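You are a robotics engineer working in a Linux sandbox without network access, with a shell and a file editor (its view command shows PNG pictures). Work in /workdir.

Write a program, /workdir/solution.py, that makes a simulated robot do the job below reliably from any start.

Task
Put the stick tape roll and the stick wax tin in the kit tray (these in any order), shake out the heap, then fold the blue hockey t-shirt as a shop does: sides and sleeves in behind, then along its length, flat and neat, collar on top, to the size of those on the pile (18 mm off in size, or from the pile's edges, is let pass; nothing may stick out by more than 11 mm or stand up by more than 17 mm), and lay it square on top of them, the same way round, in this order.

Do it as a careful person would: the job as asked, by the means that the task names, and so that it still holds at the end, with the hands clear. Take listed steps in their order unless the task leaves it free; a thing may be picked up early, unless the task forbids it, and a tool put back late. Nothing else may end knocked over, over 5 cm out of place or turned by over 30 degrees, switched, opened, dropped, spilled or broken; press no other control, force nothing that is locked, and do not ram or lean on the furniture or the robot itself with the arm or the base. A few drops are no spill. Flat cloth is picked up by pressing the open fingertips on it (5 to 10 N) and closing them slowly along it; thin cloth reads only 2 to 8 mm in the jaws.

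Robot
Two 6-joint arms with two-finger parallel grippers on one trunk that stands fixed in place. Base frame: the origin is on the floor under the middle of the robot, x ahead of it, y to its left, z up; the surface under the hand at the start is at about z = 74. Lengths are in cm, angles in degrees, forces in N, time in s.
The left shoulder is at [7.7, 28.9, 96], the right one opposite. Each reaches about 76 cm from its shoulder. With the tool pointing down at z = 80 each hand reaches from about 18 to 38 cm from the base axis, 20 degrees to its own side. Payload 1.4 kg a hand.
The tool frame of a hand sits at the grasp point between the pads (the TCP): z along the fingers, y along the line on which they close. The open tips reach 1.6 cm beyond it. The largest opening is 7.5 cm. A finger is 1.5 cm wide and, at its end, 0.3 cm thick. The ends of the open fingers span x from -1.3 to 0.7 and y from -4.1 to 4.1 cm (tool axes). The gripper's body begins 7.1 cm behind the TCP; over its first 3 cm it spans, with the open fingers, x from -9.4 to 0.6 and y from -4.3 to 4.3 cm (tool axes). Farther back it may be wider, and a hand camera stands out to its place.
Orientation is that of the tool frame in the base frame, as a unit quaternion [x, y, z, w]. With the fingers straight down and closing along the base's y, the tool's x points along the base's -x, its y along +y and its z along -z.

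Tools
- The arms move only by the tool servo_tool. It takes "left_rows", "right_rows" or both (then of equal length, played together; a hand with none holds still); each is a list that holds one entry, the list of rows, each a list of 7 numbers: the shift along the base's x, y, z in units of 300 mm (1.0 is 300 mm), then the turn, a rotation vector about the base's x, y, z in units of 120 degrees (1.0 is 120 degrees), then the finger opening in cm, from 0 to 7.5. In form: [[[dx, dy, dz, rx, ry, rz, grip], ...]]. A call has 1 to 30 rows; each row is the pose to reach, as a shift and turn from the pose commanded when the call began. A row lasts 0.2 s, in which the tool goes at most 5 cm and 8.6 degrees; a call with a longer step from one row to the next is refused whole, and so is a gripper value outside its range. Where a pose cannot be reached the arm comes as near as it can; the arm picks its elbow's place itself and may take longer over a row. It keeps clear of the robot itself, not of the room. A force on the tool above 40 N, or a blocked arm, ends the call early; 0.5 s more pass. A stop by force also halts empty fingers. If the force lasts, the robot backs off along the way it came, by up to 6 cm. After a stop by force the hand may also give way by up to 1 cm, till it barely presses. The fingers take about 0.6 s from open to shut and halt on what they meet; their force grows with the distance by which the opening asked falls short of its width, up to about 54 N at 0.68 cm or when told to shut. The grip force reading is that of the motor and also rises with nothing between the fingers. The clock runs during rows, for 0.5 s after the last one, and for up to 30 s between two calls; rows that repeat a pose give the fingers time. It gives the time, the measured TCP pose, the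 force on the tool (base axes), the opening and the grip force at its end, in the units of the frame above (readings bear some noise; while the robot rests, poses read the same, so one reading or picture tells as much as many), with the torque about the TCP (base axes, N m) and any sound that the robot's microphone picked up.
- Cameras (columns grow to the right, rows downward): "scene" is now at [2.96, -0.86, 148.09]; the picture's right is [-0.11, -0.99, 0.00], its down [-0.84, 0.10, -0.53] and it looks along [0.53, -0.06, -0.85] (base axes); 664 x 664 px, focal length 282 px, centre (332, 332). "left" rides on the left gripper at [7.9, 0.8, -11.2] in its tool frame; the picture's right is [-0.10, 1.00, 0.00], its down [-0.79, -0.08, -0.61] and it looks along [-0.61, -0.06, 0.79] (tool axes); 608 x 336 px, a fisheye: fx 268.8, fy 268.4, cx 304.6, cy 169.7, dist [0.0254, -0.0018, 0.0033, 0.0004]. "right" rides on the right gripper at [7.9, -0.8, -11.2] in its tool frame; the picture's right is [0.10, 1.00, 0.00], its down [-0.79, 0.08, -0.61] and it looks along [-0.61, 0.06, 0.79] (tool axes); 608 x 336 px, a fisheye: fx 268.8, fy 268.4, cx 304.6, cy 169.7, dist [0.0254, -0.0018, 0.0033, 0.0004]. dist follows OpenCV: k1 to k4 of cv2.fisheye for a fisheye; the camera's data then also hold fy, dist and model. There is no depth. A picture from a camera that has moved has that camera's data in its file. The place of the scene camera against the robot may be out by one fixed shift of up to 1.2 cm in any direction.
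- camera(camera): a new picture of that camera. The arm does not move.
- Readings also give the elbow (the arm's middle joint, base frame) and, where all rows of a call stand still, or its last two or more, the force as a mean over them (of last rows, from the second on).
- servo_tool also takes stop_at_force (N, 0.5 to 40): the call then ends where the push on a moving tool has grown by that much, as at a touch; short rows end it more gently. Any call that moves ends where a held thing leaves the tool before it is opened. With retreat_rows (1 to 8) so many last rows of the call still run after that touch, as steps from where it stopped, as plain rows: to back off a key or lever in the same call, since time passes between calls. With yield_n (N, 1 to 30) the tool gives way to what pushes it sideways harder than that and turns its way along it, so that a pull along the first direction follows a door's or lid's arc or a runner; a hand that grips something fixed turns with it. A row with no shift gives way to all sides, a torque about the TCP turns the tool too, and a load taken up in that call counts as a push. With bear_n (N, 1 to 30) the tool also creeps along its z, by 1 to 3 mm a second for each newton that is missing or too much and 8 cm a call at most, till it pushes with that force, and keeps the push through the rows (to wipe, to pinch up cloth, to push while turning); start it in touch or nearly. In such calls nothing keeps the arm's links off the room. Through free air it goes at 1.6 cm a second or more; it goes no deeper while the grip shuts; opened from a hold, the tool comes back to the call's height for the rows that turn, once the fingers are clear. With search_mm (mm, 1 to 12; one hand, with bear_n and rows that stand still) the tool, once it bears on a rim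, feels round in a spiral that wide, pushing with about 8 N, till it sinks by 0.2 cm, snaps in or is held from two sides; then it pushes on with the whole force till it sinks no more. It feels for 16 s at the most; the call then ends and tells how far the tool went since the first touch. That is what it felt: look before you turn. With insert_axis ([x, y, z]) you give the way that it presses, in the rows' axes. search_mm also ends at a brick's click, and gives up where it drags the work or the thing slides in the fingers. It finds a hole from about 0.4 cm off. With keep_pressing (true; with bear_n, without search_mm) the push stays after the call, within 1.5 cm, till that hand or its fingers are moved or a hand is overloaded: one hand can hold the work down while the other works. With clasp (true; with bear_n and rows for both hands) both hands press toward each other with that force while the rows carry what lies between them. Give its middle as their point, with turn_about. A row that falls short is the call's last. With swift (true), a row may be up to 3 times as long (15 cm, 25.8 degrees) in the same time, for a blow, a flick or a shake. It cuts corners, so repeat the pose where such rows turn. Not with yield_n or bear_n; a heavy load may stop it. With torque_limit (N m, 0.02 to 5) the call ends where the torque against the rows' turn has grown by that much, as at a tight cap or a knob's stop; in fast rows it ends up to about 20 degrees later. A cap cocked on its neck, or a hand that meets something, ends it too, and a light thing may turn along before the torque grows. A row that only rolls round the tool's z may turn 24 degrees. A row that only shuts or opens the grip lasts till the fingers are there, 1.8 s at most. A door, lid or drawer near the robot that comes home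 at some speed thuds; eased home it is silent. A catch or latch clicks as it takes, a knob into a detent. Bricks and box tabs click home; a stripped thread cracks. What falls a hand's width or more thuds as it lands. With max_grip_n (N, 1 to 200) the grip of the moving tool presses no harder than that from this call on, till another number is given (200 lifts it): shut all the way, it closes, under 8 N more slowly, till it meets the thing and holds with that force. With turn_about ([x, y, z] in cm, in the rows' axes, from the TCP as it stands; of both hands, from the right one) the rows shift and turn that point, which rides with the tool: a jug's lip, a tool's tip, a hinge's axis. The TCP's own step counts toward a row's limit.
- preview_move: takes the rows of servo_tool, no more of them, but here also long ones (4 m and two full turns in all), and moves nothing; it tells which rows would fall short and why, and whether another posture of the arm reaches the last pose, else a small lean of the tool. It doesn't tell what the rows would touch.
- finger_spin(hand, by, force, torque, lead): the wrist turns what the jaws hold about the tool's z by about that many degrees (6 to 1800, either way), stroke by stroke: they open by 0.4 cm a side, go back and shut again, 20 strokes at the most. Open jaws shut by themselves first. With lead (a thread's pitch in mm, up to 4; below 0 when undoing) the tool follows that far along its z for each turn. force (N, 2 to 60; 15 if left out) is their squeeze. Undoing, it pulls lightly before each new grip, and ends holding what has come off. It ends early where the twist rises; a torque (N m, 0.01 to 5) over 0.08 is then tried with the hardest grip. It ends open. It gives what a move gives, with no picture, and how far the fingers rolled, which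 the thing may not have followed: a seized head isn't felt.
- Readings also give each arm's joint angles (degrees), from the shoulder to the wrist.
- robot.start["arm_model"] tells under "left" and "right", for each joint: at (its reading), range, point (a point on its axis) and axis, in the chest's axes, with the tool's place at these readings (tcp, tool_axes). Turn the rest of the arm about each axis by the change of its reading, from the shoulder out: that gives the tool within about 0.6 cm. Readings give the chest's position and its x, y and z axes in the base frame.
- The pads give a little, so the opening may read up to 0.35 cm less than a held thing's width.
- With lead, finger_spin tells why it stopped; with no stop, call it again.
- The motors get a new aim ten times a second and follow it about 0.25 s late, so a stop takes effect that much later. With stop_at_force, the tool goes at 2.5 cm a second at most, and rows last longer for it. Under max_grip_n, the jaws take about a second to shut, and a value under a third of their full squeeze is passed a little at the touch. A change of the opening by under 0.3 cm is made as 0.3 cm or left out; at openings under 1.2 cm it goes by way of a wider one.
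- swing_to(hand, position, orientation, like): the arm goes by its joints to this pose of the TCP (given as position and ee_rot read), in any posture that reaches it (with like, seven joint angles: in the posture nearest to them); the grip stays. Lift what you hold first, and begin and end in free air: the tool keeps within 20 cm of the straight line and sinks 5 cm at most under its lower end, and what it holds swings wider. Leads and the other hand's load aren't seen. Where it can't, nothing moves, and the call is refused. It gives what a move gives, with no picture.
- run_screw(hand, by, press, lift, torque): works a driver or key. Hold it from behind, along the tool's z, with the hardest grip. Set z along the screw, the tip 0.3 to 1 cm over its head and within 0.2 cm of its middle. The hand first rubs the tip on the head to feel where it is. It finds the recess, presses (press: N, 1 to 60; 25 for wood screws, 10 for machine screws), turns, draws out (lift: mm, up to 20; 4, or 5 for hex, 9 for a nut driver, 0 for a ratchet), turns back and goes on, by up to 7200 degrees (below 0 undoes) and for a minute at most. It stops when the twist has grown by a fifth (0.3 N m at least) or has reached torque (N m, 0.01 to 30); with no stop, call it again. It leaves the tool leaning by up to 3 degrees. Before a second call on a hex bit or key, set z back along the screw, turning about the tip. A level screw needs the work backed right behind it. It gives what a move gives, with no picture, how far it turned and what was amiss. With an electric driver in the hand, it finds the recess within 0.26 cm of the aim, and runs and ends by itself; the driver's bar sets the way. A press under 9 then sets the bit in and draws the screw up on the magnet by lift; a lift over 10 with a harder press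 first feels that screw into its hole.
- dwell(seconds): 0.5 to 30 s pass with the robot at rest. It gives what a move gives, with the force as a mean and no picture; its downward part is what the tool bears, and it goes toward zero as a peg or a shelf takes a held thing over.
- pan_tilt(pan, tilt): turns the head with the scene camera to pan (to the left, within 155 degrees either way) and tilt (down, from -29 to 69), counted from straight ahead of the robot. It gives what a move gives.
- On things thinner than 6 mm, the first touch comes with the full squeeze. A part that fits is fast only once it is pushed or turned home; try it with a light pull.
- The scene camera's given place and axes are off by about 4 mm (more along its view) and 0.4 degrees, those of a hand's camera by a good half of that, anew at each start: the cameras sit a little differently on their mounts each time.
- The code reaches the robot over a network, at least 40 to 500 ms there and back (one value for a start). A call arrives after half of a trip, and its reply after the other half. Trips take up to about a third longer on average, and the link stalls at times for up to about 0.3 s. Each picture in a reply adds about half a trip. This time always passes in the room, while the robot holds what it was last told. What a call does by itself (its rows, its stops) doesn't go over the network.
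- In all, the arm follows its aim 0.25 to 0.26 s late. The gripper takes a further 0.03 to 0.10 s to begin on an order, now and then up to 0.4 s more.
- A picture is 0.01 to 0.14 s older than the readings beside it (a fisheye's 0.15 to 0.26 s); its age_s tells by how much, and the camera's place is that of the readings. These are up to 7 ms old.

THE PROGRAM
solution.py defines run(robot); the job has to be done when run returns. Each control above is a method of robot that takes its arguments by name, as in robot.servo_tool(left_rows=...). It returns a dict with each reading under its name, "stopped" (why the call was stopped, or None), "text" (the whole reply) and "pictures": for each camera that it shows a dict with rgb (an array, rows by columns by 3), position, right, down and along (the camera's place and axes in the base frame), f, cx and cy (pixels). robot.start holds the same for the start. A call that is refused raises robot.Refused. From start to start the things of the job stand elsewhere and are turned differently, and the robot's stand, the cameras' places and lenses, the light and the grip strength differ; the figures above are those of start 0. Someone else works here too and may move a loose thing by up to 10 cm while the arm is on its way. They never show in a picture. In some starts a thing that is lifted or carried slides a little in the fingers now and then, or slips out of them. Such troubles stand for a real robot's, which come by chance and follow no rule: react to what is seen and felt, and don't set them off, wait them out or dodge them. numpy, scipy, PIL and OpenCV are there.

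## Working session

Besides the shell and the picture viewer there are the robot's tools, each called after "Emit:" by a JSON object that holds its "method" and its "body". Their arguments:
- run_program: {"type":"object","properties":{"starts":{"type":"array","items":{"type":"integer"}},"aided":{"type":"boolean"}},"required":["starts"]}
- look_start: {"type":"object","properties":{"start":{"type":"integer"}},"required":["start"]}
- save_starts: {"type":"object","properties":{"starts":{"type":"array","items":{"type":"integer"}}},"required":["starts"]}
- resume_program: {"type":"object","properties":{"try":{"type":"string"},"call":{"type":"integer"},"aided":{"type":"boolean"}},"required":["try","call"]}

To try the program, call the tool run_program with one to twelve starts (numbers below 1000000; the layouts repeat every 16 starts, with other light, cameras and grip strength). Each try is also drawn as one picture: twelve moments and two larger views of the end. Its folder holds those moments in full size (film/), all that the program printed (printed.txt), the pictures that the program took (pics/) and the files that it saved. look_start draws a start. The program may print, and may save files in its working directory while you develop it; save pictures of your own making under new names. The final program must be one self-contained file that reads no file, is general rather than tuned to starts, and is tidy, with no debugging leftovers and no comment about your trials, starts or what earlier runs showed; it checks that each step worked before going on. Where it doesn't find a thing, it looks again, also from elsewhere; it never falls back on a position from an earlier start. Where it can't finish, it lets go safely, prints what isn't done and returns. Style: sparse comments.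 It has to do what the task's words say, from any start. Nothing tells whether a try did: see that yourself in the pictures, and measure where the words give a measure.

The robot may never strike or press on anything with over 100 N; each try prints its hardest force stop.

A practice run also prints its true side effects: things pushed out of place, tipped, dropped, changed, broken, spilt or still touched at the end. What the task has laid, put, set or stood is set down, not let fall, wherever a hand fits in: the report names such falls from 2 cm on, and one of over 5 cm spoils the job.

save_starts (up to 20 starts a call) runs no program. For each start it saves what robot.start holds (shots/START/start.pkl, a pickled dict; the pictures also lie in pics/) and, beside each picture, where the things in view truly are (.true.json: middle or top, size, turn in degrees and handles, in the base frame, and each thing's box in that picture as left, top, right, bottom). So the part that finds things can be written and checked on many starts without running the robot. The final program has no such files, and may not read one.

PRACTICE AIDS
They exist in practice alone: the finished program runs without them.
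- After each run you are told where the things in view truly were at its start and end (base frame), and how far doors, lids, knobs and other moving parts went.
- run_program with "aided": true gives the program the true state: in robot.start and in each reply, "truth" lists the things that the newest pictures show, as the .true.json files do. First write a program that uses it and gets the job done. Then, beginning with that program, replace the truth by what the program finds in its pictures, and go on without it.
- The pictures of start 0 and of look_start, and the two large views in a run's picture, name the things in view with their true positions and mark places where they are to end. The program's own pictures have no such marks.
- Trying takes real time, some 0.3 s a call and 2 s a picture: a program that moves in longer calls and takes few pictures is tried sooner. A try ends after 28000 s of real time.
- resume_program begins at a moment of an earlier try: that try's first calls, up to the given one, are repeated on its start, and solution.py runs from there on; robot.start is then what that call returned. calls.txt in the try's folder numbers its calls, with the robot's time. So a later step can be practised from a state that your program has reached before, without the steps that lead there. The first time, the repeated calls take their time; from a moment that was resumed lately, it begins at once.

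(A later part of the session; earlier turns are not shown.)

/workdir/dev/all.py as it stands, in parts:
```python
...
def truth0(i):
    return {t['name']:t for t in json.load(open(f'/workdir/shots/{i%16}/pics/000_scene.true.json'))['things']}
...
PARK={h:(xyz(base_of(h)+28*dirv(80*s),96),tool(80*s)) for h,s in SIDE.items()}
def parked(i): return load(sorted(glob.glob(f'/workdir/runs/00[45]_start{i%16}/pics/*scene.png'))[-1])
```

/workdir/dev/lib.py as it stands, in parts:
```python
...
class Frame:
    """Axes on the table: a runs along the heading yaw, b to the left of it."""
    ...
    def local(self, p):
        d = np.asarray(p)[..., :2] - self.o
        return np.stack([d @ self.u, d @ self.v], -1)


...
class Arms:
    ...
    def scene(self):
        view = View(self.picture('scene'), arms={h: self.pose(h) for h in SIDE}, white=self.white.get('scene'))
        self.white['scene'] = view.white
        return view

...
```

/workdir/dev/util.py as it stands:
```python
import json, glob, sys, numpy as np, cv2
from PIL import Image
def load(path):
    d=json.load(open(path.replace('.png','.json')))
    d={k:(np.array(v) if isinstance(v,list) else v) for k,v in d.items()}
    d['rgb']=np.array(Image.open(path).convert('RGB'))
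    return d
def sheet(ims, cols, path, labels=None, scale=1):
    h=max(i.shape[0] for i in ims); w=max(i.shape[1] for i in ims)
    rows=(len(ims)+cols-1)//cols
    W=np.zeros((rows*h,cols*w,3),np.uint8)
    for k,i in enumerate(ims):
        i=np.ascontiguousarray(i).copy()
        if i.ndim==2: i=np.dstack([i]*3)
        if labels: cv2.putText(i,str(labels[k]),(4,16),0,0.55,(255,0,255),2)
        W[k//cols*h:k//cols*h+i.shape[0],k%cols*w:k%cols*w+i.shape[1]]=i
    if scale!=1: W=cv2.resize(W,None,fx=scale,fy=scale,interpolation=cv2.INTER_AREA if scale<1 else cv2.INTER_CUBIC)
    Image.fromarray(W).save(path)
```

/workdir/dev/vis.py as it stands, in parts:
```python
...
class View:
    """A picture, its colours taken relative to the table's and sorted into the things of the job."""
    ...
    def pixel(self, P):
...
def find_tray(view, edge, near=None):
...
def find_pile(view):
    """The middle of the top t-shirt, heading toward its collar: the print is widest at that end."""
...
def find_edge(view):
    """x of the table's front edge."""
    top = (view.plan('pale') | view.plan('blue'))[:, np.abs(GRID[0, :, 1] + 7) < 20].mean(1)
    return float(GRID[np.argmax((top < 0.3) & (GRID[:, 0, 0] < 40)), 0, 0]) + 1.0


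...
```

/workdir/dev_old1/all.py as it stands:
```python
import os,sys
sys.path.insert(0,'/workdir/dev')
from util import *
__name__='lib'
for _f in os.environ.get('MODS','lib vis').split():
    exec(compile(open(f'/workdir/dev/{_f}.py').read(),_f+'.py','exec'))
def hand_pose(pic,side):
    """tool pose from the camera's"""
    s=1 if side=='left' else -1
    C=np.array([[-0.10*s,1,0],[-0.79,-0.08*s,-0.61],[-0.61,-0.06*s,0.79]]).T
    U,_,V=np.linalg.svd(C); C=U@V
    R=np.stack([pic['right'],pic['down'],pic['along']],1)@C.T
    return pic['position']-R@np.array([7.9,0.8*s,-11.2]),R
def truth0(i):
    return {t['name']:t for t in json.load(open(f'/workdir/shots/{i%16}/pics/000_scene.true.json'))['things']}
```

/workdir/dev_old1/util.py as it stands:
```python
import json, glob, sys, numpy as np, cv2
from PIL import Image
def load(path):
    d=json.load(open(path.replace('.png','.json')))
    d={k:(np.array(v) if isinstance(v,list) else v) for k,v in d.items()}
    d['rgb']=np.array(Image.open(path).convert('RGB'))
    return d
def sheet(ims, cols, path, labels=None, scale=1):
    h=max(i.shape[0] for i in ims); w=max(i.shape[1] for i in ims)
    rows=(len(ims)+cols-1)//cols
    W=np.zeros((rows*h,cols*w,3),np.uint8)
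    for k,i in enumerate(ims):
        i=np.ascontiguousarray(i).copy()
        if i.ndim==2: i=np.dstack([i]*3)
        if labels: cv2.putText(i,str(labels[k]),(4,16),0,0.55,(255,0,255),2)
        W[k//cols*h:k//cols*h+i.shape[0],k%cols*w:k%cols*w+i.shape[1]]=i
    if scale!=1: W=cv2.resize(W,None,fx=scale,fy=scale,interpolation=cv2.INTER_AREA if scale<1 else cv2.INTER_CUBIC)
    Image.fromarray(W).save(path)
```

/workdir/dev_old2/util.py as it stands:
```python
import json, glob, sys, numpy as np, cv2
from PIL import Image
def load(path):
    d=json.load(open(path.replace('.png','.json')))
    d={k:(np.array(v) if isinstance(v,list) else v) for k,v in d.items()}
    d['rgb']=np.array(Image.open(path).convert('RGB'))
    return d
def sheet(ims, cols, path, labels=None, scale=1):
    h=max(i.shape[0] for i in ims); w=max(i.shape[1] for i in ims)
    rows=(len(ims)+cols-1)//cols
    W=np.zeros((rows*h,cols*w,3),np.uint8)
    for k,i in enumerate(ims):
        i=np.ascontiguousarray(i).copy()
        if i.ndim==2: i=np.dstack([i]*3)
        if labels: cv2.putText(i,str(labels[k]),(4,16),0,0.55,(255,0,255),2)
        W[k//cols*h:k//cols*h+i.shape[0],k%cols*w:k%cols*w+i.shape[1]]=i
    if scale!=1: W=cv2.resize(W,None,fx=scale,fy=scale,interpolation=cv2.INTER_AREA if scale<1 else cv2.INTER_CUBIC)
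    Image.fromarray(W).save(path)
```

Emit:
{"method": "run_program", "body": {"starts": [16,17,18,19,20,21,22,23,24,25,26,27], "aided": true}}

```text
start 16: the program crashed; ended at 5 s after 3 calls; force stops 0; side effects: none; picture: runs/019_start16/film.png
truly, at the start (base frame, cm): stick tape roll middle [41.2, 23.4, 75.2], turned -72.0 degrees; tray top [59.9, 3.8, 74.4], turned -76.0 degrees; stick wax tin middle [41.3, -0.2, 75.2], turned 177.0 degrees; blue hockey t-shirt middle [45.1, -17.3, 77.2], its own corners (two of the hem, then the upper outer ends) [[42.8, -23.3, 74.1], [45.5, -16.2, 74.1], [55.3, -11.0, 74.1], [50.6, -23.6, 74.1]], the middle of its top edge [56.7, -14.8, 74.3], 18% lying open; kit tray middle [59.9, 3.8, 75.7], turned -76.0 degrees
truly, at the end (base frame, cm): stick tape roll middle [41.2, 23.4, 75.2], turned -72.0 degrees; tray top [59.9, 3.8, 74.4], turned -76.0 degrees; stick wax tin middle [41.3, -0.2, 75.2], turned 177.0 degrees; blue hockey t-shirt middle [45.1, -17.3, 77.2], its own corners (two of the hem, then the upper outer ends) [[42.8, -23.3, 74.1], [45.5, -16.2, 74.1], [55.3, -11.0, 74.1], [50.6, -23.6, 74.1]], the middle of its top edge [56.7, -14.8, 74.3], 18% lying open; folded red t-shirt middle [48.9, -53.5, 77.1], turned -95.0 degrees; folded grey t-shirt middle [48.6, -53.6, 75.0], turned -97.0 degrees
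Traceback (most recent call last):
  File "solution.py", line 1397, in run
    log('RED', Frame(t['middle'], P.yaw).local(P.o), P.yaw, {k: v for k, v in t.items() if k != 'name'})
                     ~^^^^^^^^^^
KeyError: 'middle'

start 17: the program crashed; ended at 6 s after 3 calls; force stops 0; side effects: none; picture: runs/019_start17/film.png
truly, at the start (base frame, cm): stick tape roll middle [41.0, 16.4, 75.2], turned -103.0 degrees; tray top [61.0, 10.6, 74.4], turned -61.0 degrees; stick wax tin middle [39.8, 4.1, 75.2], turned -100.0 degrees; blue hockey t-shirt middle [52.4, -29.2, 74.2], its own corners (two of the hem, then the upper outer ends) [[26.3, -47.3, 74.2], [26.5, -10.8, 74.3], [65.2, -1.9, 74.3], [64.9, -56.7, 74.3]], the middle of its top edge [74.8, -29.4, 74.2], 100% lying open; kit tray middle [61.0, 10.6, 75.7], turned -61.0 degrees
truly, at the end (base frame, cm): stick tape roll middle [41.0, 16.4, 75.2], turned -103.0 degrees; tray top [61.0, 10.6, 74.4], turned -61.0 degrees; stick wax tin middle [39.8, 4.1, 75.2], turned -100.0 degrees; blue hockey t-shirt middle [52.4, -29.2, 74.2], its own corners (two of the hem, then the upper outer ends) [[26.3, -47.3, 74.2], [26.5, -10.8, 74.3], [65.2, -1.9, 74.3], [64.9, -56.7, 74.3]], the middle of its top edge [74.8, -29.4, 74.2], 100% lying open; folded red t-shirt middle [45.4, -72.9, 77.1], turned -63.0 degrees; folded grey t-shirt middle [45.1, -72.6, 75.0], turned -66.0 degrees
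Traceback (most recent call last):
  File "solution.py", line 1397, in run
    log('RED', Frame(t['middle'], P.yaw).local(P.o), P.yaw, {k: v for k, v in t.items() if k != 'name'})
                     ~^^^^^^^^^^
KeyError: 'middle'

start 18: the program crashed; ended at 6 s after 3 calls; force stops 0; side effects: none; picture: runs/019_start18/film.png
truly, at the start (base frame, cm): stick tape roll middle [30.1, 26.8, 75.2], turned -71.0 degrees; tray top [46.3, 19.0, 74.4], turned -109.0 degrees; stick wax tin middle [28.3, 17.9, 75.2], turned 87.0 degrees; blue hockey t-shirt middle [48.8, -18.3, 74.2], its own corners (two of the hem, then the upper outer ends) [[22.9, -36.6, 74.2], [22.8, -0.1, 74.2], [61.4, 9.2, 74.3], [61.5, -45.7, 74.3]], the middle of its top edge [71.2, -18.3, 74.2], 100% lying open; kit tray middle [46.3, 19.0, 75.7], turned -109.0 degrees
truly, at the end (base frame, cm): stick tape roll middle [30.1, 26.8, 75.2], turned -71.0 degrees; tray top [46.3, 19.0, 74.4], turned -109.0 degrees; stick wax tin middle [28.3, 17.9, 75.2], turned 87.0 degrees; blue hockey t-shirt middle [48.8, -18.3, 74.2], its own corners (two of the hem, then the upper outer ends) [[22.9, -36.6, 74.2], [22.8, -0.1, 74.2], [61.4, 9.2, 74.3], [61.5, -45.7, 74.3]], the middle of its top edge [71.2, -18.3, 74.2], 100% lying open; folded red t-shirt middle [44.4, -66.2, 77.1], turned -73.0 degrees; folded grey t-shirt middle [44.3, -65.3, 75.0], turned -75.0 degrees
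Traceback (most recent call last):
  File "solution.py", line 1397, in run
    log('RED', Frame(t['middle'], P.yaw).local(P.o), P.yaw, {k: v for k, v in t.items() if k != 'name'})
                     ~^^^^^^^^^^
KeyError: 'middle'

start 19: the program ran to its end; ended at 6 s after 3 calls; force stops 0; side effects: none; picture: runs/019_start19/film.png
truly, at the start (base frame, cm): stick tape roll middle [32.9, 15.5, 75.2], turned 45.0 degrees; tray top [59.5, 16.4, 74.4], turned -57.0 degrees; stick wax tin middle [42.6, 18.5, 75.2], turned -119.0 degrees; blue hockey t-shirt middle [54.3, -22.3, 74.2], its own corners (two of the hem, then the upper outer ends) [[28.0, -40.1, 74.2], [28.7, -3.6, 74.3], [67.5, 4.9, 74.3], [66.5, -50.0, 74.3]], the middle of its top edge [76.7, -22.7, 74.2], 100% lying open; kit tray middle [59.5, 16.4, 75.7], turned -57.0 degrees
truly, at the end (base frame, cm): stick tape roll middle [32.9, 15.5, 75.2], turned 45.0 degrees; tray top [59.5, 16.4, 74.4], turned -57.0 degrees; stick wax tin middle [42.6, 18.5, 75.2], turned -119.0 degrees; blue hockey t-shirt middle [54.3, -22.3, 74.2], its own corners (two of the hem, then the upper outer ends) [[28.0, -40.1, 74.2], [28.7, -3.6, 74.3], [67.5, 4.9, 74.3], [66.5, -50.0, 74.3]], the middle of its top edge [76.7, -22.7, 74.2], 100% lying open

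start 20: the program crashed; ended at 5 s after 3 calls; force stops 0; side effects: none; picture: runs/019_start20/film.png
truly, at the start (base frame, cm): stick tape roll middle [44.8, 32.4, 75.2], turned -88.0 degrees; tray top [53.6, 17.0, 74.4], turned -104.0 degrees; stick wax tin middle [27.9, 17.0, 75.2], turned -88.0 degrees; blue hockey t-shirt middle [52.2, -19.3, 74.2], its own corners (two of the hem, then the upper outer ends) [[25.8, -36.9, 74.2], [26.7, -0.4, 74.3], [65.6, 7.8, 74.3], [64.2, -47.1, 74.3]], the middle of its top edge [74.6, -19.9, 74.2], 100% lying open; kit tray middle [53.6, 17.0, 75.7], turned -104.0 degrees
truly, at the end (base frame, cm): stick tape roll middle [44.8, 32.4, 75.2], turned -88.0 degrees; tray top [53.6, 17.0, 74.4], turned -104.0 degrees; stick wax tin middle [27.9, 17.0, 75.2], turned -88.0 degrees; blue hockey t-shirt middle [52.2, -19.3, 74.2], its own corners (two of the hem, then the upper outer ends) [[25.8, -36.9, 74.2], [26.7, -0.4, 74.3], [65.6, 7.8, 74.3], [64.2, -47.1, 74.3]], the middle of its top edge [74.6, -19.9, 74.2], 100% lying open; folded red t-shirt middle [43.6, -63.6, 77.1], turned -73.0 degrees; folded grey t-shirt middle [43.5, -62.7, 75.0], turned -76.0 degrees
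Traceback (most recent call last):
  File "solution.py", line 1397, in run
    log('RED', Frame(t['middle'], P.yaw).local(P.o), P.yaw, {k: v for k, v in t.items() if k != 'name'})
                     ~^^^^^^^^^^
KeyError: 'middle'

start 21: the program ran to its end; ended at 5 s after 3 calls; force stops 0; side effects: none; picture: runs/019_start21/film.png
truly, at the start (base frame, cm): stick tape roll middle [50.2, 4.6, 75.2], turned -80.0 degrees; tray top [68.7, 3.3, 74.4], turned -120.0 degrees; stick wax tin middle [43.4, -5.6, 75.2], turned -56.0 degrees; blue hockey t-shirt middle [45.8, -26.0, 77.0], its own corners (two of the hem, then the upper outer ends) [[38.2, -23.5, 74.2], [44.6, -28.8, 74.5], [44.1, -34.5, 74.1], [40.8, -16.8, 74.1]], the middle of its top edge [55.5, -29.0, 74.9], 18% lying open
truly, at the end (base frame, cm): stick tape roll middle [50.2, 4.6, 75.2], turned -80.0 degrees; tray top [68.7, 3.3, 74.4], turned -120.0 degrees; stick wax tin middle [43.4, -5.6, 75.2], turned -56.0 degrees; blue hockey t-shirt middle [45.8, -26.0, 77.0], its own corners (two of the hem, then the upper outer ends) [[38.2, -23.5, 74.2], [44.6, -28.8, 74.5], [44.1, -34.5, 74.1], [40.8, -16.8, 74.1]], the middle of its top edge [55.5, -29.0, 74.9], 18% lying open

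start 22: the program ran to its end; ended at 5 s after 3 calls; force stops 0; side effects: none; picture: runs/019_start22/film.png
truly, at the start (base frame, cm): stick tape roll middle [49.2, 11.0, 75.2], turned -88.0 degrees; tray top [64.3, 14.0, 74.4], turned -81.0 degrees; stick wax tin middle [37.7, -5.5, 75.2], turned -18.0 degrees; blue hockey t-shirt middle [46.7, -19.1, 77.2], its own corners (two of the hem, then the upper outer ends) [[44.2, -13.2, 74.1], [47.1, -20.2, 74.1], [43.6, -30.7, 74.1], [38.3, -18.3, 74.1]], the middle of its top edge [39.9, -28.9, 74.3], 18% lying open; folded red t-shirt middle [53.0, -64.3, 77.1], turned -85.0 degrees; folded grey t-shirt middle [53.0, -63.7, 75.0], turned -88.0 degrees
truly, at the end (base frame, cm): stick tape roll middle [49.2, 11.0, 75.2], turned -88.0 degrees; tray top [64.3, 14.0, 74.4], turned -81.0 degrees; stick wax tin middle [37.7, -5.5, 75.2], turned -18.0 degrees; blue hockey t-shirt middle [46.7, -19.1, 77.2], its own corners (two of the hem, then the upper outer ends) [[44.2, -13.2, 74.1], [47.1, -20.2, 74.1], [43.6, -30.7, 74.1], [38.3, -18.3, 74.1]], the middle of its top edge [39.9, -28.9, 74.3], 18% lying open

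start 23: the program ran to its end; ended at 6 s after 3 calls; force stops 0; side effects: none; picture: runs/019_start23/film.png
truly, at the start (base frame, cm): stick tape roll middle [38.3, 30.4, 75.2], turned -95.0 degrees; tray top [56.7, 25.1, 74.4], turned -120.0 degrees; stick wax tin middle [33.4, 20.3, 75.2], turned -127.0 degrees; blue hockey t-shirt middle [51.5, -13.7, 74.2], its own corners (two of the hem, then the upper outer ends) [[24.7, -30.6, 74.2], [26.5, 5.8, 74.2], [65.5, 13.1, 74.3], [62.8, -41.7, 74.3]], the middle of its top edge [73.9, -14.8, 74.2], 100% lying open; kit tray middle [56.7, 25.1, 75.7], turned -120.0 degrees
truly, at the end (base frame, cm): stick tape roll middle [38.3, 30.4, 75.2], turned -95.0 degrees; tray top [56.7, 25.1, 74.4], turned -120.0 degrees; stick wax tin middle [33.4, 20.3, 75.2], turned -127.0 degrees; blue hockey t-shirt middle [51.5, -13.7, 74.2], its own corners (two of the hem, then the upper outer ends) [[24.7, -30.6, 74.2], [26.5, 5.8, 74.2], [65.5, 13.1, 74.3], [62.8, -41.7, 74.3]], the middle of its top edge [73.9, -14.8, 74.2], 100% lying open

start 24: the program ran to its end; ended at 5 s after 3 calls; force stops 0; side effects: none; picture: runs/019_start24/film.png
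truly, at the start (base frame, cm): stick tape roll middle [44.0, 14.1, 75.2], turned -113.0 degrees; tray top [62.2, 12.6, 74.4], turned -129.0 degrees; stick wax tin middle [42.2, 5.3, 75.2], turned 72.0 degrees; blue hockey t-shirt middle [46.0, -17.9, 77.2], its own corners (two of the hem, then the upper outer ends) [[47.3, -24.1, 74.1], [45.8, -16.8, 74.1], [51.1, -7.0, 74.1], [54.0, -20.2, 74.1]], the middle of its top edge [54.4, -9.5, 74.3], 18% lying open; kit tray middle [62.2, 12.6, 75.7], turned -129.0 degrees
truly, at the end (base frame, cm): stick tape roll middle [44.0, 14.1, 75.2], turned -113.0 degrees; tray top [62.2, 12.6, 74.4], turned -129.0 degrees; stick wax tin middle [42.2, 5.3, 75.2], turned 72.0 degrees; blue hockey t-shirt middle [46.0, -17.9, 77.2], its own corners (two of the hem, then the upper outer ends) [[47.3, -24.1, 74.1], [45.8, -16.8, 74.1], [51.1, -7.0, 74.1], [54.0, -20.2, 74.1]], the middle of its top edge [54.4, -9.5, 74.3], 18% lying open

start 25: the program ran to its end; ended at 5 s after 3 calls; force stops 0; side effects: none; picture: runs/019_start25/film.png
truly, at the start (base frame, cm): stick tape roll middle [30.9, 19.3, 75.2], turned -74.0 degrees; tray top [59.4, 25.3, 74.4], turned -113.0 degrees; stick wax tin middle [38.6, 11.0, 75.2], turned -91.0 degrees; blue hockey t-shirt middle [51.8, -17.5, 74.2], its own corners (two of the hem, then the upper outer ends) [[24.6, -33.9, 74.2], [27.1, 2.5, 74.3], [66.3, 9.0, 74.3], [62.6, -45.7, 74.3]], the middle of its top edge [74.1, -19.0, 74.2], 100% lying open; kit tray middle [59.4, 25.3, 75.7], turned -113.0 degrees
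truly, at the end (base frame, cm): stick tape roll middle [30.9, 19.3, 75.2], turned -74.0 degrees; tray top [59.4, 25.3, 74.4], turned -113.0 degrees; stick wax tin middle [38.6, 11.0, 75.2], turned -91.0 degrees; blue hockey t-shirt middle [51.8, -17.5, 74.2], its own corners (two of the hem, then the upper outer ends) [[24.6, -33.9, 74.2], [27.1, 2.5, 74.3], [66.3, 9.0, 74.3], [62.6, -45.7, 74.3]], the middle of its top edge [74.1, -19.0, 74.2], 100% lying open

start 26: the program crashed; ended at 5 s after 3 calls; force stops 0; side effects: none; picture: runs/019_start26/film.png
truly, at the start (base frame, cm): stick tape roll middle [42.3, 22.6, 75.2], turned -60.0 degrees; tray top [49.9, 2.0, 74.4], turned -95.0 degrees; stick wax tin middle [31.0, -3.3, 75.2], turned 149.0 degrees; blue hockey t-shirt middle [42.0, -20.6, 77.0], its own corners (two of the hem, then the upper outer ends) [[49.8, -18.4, 74.2], [41.5, -17.7, 74.5], [38.6, -12.7, 74.1], [51.4, -25.4, 74.1]], the middle of its top edge [32.4, -23.6, 74.9], 17% lying open; kit tray middle [49.9, 2.0, 75.7], turned -95.0 degrees
truly, at the end (base frame, cm): stick tape roll middle [42.3, 22.6, 75.2], turned -60.0 degrees; tray top [49.9, 2.0, 74.4], turned -95.0 degrees; stick wax tin middle [31.0, -3.3, 75.2], turned 149.0 degrees; blue hockey t-shirt middle [42.0, -20.6, 77.0], its own corners (two of the hem, then the upper outer ends) [[49.8, -18.4, 74.2], [41.5, -17.7, 74.5], [38.6, -12.7, 74.1], [51.4, -25.4, 74.1]], the middle of its top edge [32.4, -23.6, 74.9], 17% lying open; folded red t-shirt middle [43.6, -71.1, 77.1], turned -114.0 degrees; folded grey t-shirt middle [43.5, -70.3, 75.0], turned -116.0 degrees
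Traceback (most recent call last):
  File "solution.py", line 1397, in run
    log('RED', Frame(t['middle'], P.yaw).local(P.o), P.yaw, {k: v for k, v in t.items() if k != 'name'})
                     ~^^^^^^^^^^
KeyError: 'middle'

start 27: the program crashed; ended at 5 s after 3 calls; force stops 0; side effects: none; picture: runs/019_start27/film.png
truly, at the start (base frame, cm): stick tape roll middle [37.1, 20.5, 75.2], turned 50.0 degrees; tray top [56.3, 17.5, 74.4], turned -108.0 degrees; stick wax tin middle [30.3, 7.7, 75.2], turned 60.0 degrees; blue hockey t-shirt middle [51.1, -21.8, 74.2], its own corners (two of the hem, then the upper outer ends) [[24.6, -39.3, 74.2], [25.7, -2.8, 74.3], [64.6, 5.2, 74.3], [62.9, -49.7, 74.3]], the middle of its top edge [73.5, -22.5, 74.2], 100% lying open; kit tray middle [56.3, 17.5, 75.7], turned -108.0 degrees
truly, at the end (base frame, cm): stick tape roll middle [37.1, 20.5, 75.2], turned 50.0 degrees; tray top [56.3, 17.5, 74.4], turned -108.0 degrees; stick wax tin middle [30.3, 7.7, 75.2], turned 60.0 degrees; blue hockey t-shirt middle [51.1, -21.8, 74.2], its own corners (two of the hem, then the upper outer ends) [[24.6, -39.3, 74.2], [25.7, -2.8, 74.3], [64.6, 5.2, 74.3], [62.9, -49.7, 74.3]], the middle of its top edge [73.5, -22.5, 74.2], 100% lying open; folded red t-shirt middle [40.8, -61.0, 77.1], turned -90.0 degrees; folded grey t-shirt middle [40.5, -60.8, 75.0], turned -93.0 degrees
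Traceback (most recent call last):
  File "solution.py", line 1397, in run
    log('RED', Frame(t['middle'], P.yaw).local(P.o), P.yaw, {k: v for k, v in t.items() if k != 'name'})
                     ~^^^^^^^^^^
KeyError: 'middle'
```

```bash
cd /workdir; for i in 16 17 18 19 20 21 22 23 24 25 26 27; do cat runs/019_start$i/log.txt | cut -c1-210 | grep -v TRAY; done
```

```text
(no output)
```

```bash
cd /workdir; cat > /tmp/t.py <<'E'
exec(open('/workdir/dev/all.py').read())
R={0:(48.9,-53.5,-5),1:(45.4,-72.9,27),2:(44.4,-66.2,17),4:(43.6,-63.6,17),6:(53.0,-64.3,5),10:(43.6,-71.1,-24),11:(40.8,-61.0,0),12:(48.1,-62.4,24)}
TR={0:(59.9,3.8),1:(61,10.6),2:(46.3,19),4:(53.6,17),6:(64.3,14),10:(49.9,2),11:(56.3,17.5),12:(48.9,12.5)}
out=[]
for i,r in R.items():
    for pic in [parked(i)]+[load(f) for f in sorted(glob.glob(f'/workdir/runs/019_start{i+16}/pics/*scene.png'))[1:]]:
        V=View(pic,arms=PARK); P=find_pile(V); T=find_tray(V,find_edge(V))
        d=P.o-r[:2]; e=T.o-TR[i]
        out.append([*Frame((0,0),r[2]).local(d),*Frame((0,0),r[2]).local(d-e),P.yaw-r[2]]); print(i,np.array(out[-1]))
print(np.mean(out,0),np.std(out,0)); print(truth0(6).keys()); print([t for n,t in truth0(6).items() if 'red' in n])
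E
python3 /tmp/t.py; grep -l "red t-shirt" shots/*/pics/*.true.json | head -3; f=$(grep -l "red t-shirt" shots/*/pics/*.true.json | head -1); python3 -c "
import json,sys
print([t for t in json.load(open('$f'))['things'] if 'folded' in t['name']])"
```

```text
0 [-0.1 -0.7 -1.5 -0.1 -1.1]
0 [-0.9 -1.2 -1.3  0.3 -1.8]
1 [ 1.1  0.3  0.3 -0.2 -0.8]
1 [ 0.1 -0.7 -1.4 -0.5 -1.9]
2 [-0.7  1.1 -0.7  0.5 -0.3]
2 [-1.   1.  -1.   0.6 -1.4]
4 [-0.7  2.2 -1.3  1.3 -1.6]
4 [-1.1  0.7 -0.2  0.5 -0.8]
6 [-0.3  1.4 -0.8  0.4 -2.5]
6 [ 0.4 -0.1 -1.1 -0.6 -2.4]
10 [-1.4 -0.2 -1.5 -0.3 -1.8]
10 [-2.   1.2 -1.9  0.  -1.7]
11 [-0.8 -0.1 -1.   0.  -3. ]
11 [-0.9  0.5 -1.2 -0.1 -1.9]
12 [-0.7  0.2 -0.4  0.2 -1.7]
[-0.6  0.4 -1.   0.1 -1.6] [0.7 0.9 0.6 0.5 0.7]
dict_keys(['stick tape roll', 'tray', 'stick wax tin', 'blue hockey t-shirt'])
[]Traceback (most recent call last):
  File "<string>", line 3, in <module>
    print([t for t in json.load(open(''))['things'] if 'folded' in t['name']])
                                ~~~~^^^^
FileNotFoundError: [Errno 2] No such file or directory: ''
```

```bash
cd /workdir; cat > /tmp/t.py <<'E'
exec(open('/workdir/dev/all.py').read())
ims=[]
for i in (0,4,10,11):
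    p=parked(i); V=View(p,arms=PARK); P=find_pile(V)
    a,b=np.meshgrid(np.arange(16,-16,-0.1),np.arange(16,-16,-0.1),indexing='ij')
    uv=V.pixel(P(a,b,3.9)).astype(np.float32)
    im=cv2.remap(p['rgb'],uv[...,0],uv[...,1],cv2.INTER_CUBIC)
    cv2.rectangle(im,(160-102,160-117),(160+102,160+117),(0,255,0),1); ims.append(im)
for f in glob.glob('/workdir/runs/01[1]_start*/pics/*right.png'):
    V=View(load(f)); n=V.masks['red'].sum()
    if n>4000: print(f,n)
sheet(ims,4,'/workdir/v/a.png')
E
python3 /tmp/t.py
```

```text
/workdir/runs/011_start11/pics/000_right.png 6522
/workdir/runs/011_start11/pics/087_right.png 16713
/workdir/runs/011_start1/pics/097_right.png 4214
/workdir/runs/011_start1/pics/055_right.png 11001
/workdir/runs/011_start2/pics/158_right.png 5466
/workdir/runs/011_start2/pics/053_right.png 9731
/workdir/runs/011_start12/pics/130_right.png 4227
/workdir/runs/011_start12/pics/138_right.png 4042
/workdir/runs/011_start12/pics/057_right.png 16555
```

View /workdir/v/a.png

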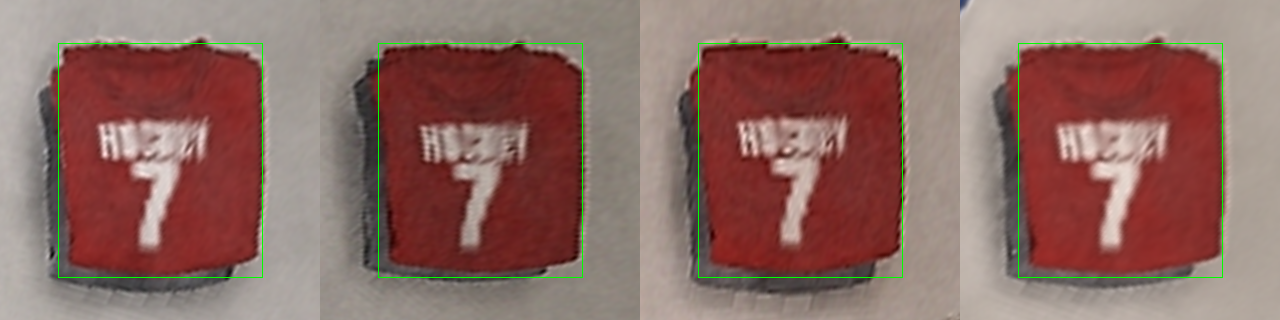

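```bash
cd /workdir; grep -E "PTS (drawn|held)" runs/014_start12/log.txt | cut -c1-160; PICK="range(-18,-10)" FLOW=1 ONLY=scene RES=0.22 BOX="(14,82,-54,18)" python3 dev/show.py 4 runs/014_start12; cp v/a.png v/c.png;  PICK="range(-4,0)" FLOW=1 ONLY=scene RES=0.22 BOX="(14,82,-46,26)" python3 dev/show.py 4 runs/014_start11; python3 -c "
from PIL import Image; import numpy as np
Image.fromarray(np.vstack([np.array(Image.open('/workdir/v/'+f)) for f in ('c.png','a.png')])).save('/workdir/v/a.png')"
```

```text
  PTS drawn t=102 hR(23.4,-20.2,74.2) hL(44.1,4.6,77.3) sL(70.8,-5.4,79.6) sR(53.5,-48.2,74.2) nk(72.0,-25.8,74.2) top 79.6
  PTS held t=105 hR(23.4,-20.2,74.2) hL(40.0,-1.3,75.9) sL(66.0,-20.9,78.6) sR(53.5,-48.2,74.2) nk(72.0,-25.9,74.2) top 79.9
  PTS held t=149 hR(31.7,-11.2,77.0) hL(37.6,-2.2,75.4) sL(65.4,-20.8,77.7) sR(63.0,-25.8,77.3) nk(70.8,-26.6,74.2) top 78.9
```

View /workdir/v/a.png

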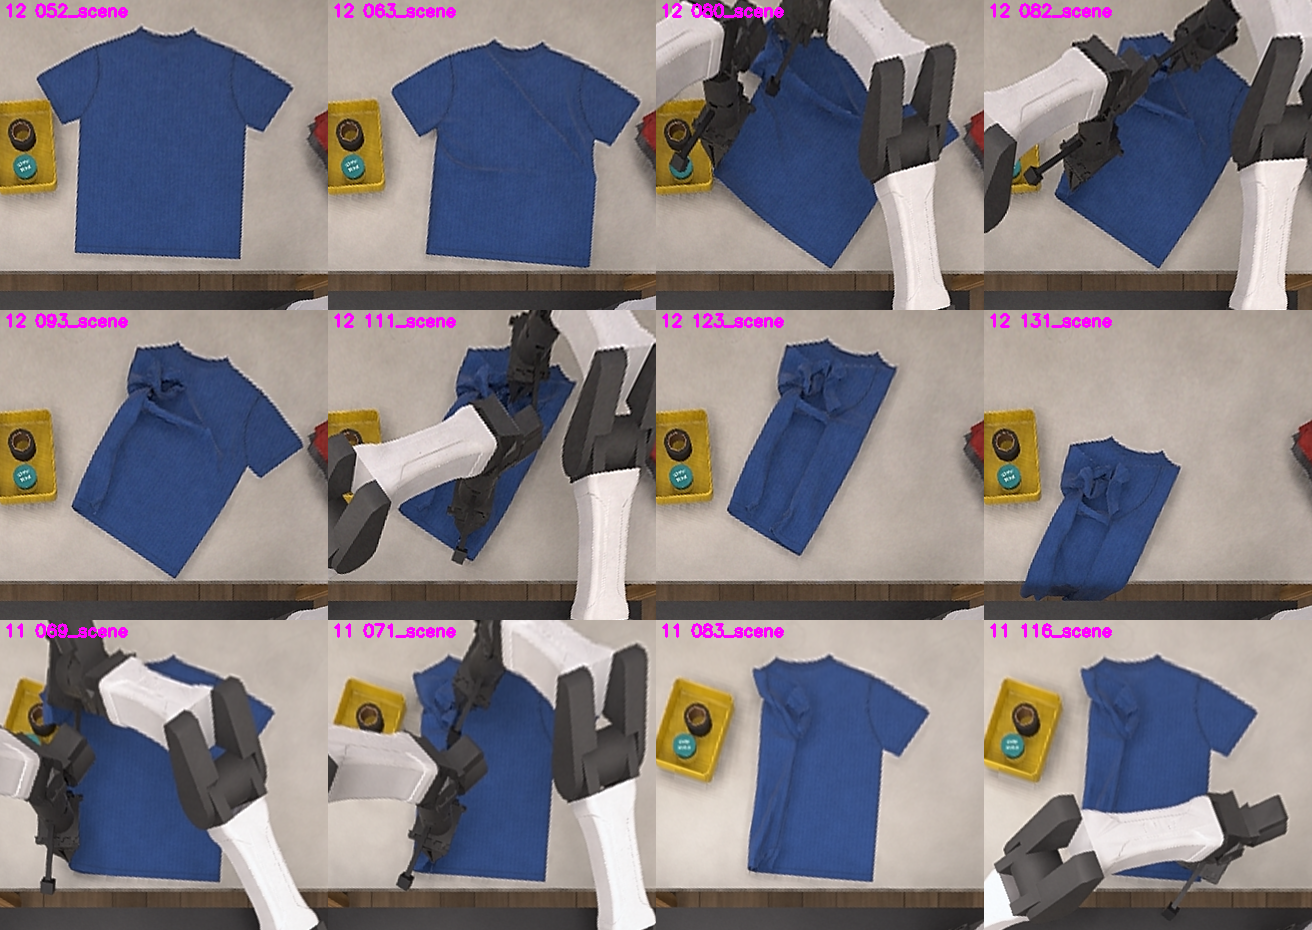

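```bash
cd /workdir; cat > dev/v2.py <<'E'
"""python3 dev/v2.py cols files..."""
import sys; sys.path.insert(0,'/workdir/dev')
from util import *
import os
fs=[g for f in sys.argv[2:] for g in sorted(glob.glob(f if f.endswith('png') else 'runs/'+f.split(':')[0]+'/pics/'+f.split(':')[1]+'*.png'))]
k=float(os.environ.get('K',0.8))
sheet([cv2.resize(load(f)['rgb'][:270,50:560],None,fx=k,fy=k,interpolation=cv2.INTER_AREA if k<1 else cv2.INTER_CUBIC) for f in fs],int(sys.argv[1]),'/workdir/v/b.png',[f.split('start')[1].split('/')[0]+' '+f.split('/')[-1][:-4] for f in fs])
E
ls runs/014_start11/pics/*right.png runs/014_start1/pics/*right.png | sed 's/.*start//' | tr '\n' ' '; python3 dev/v2.py 4 014_start2:063 014_start2:073 014_start2:076 014_start2:079 "014_start11:0[678]?_right" "014_start1:0[678]?_right" 014_start2:102 014_start2:112 014_start2:115 014_start2:118
```

```text
1/pics/000_right.png 1/pics/065_right.png 1/pics/077_right.png 1/pics/080_right.png 1/pics/084_right.png 1/pics/096_right.png 1/pics/105_right.png 1/pics/108_right.png 1/pics/111_right.png 1/pics/130_right.png 1/pics/140_right.png 1/pics/143_right.png 1/pics/147_right.png 1/pics/153_right.png 1/pics/168_right.png 1/pics/173_right.png 11/pics/000_right.png 11/pics/063_right.png 11/pics/073_right.png 11/pics/076_right.png 11/pics/081_right.png 
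```

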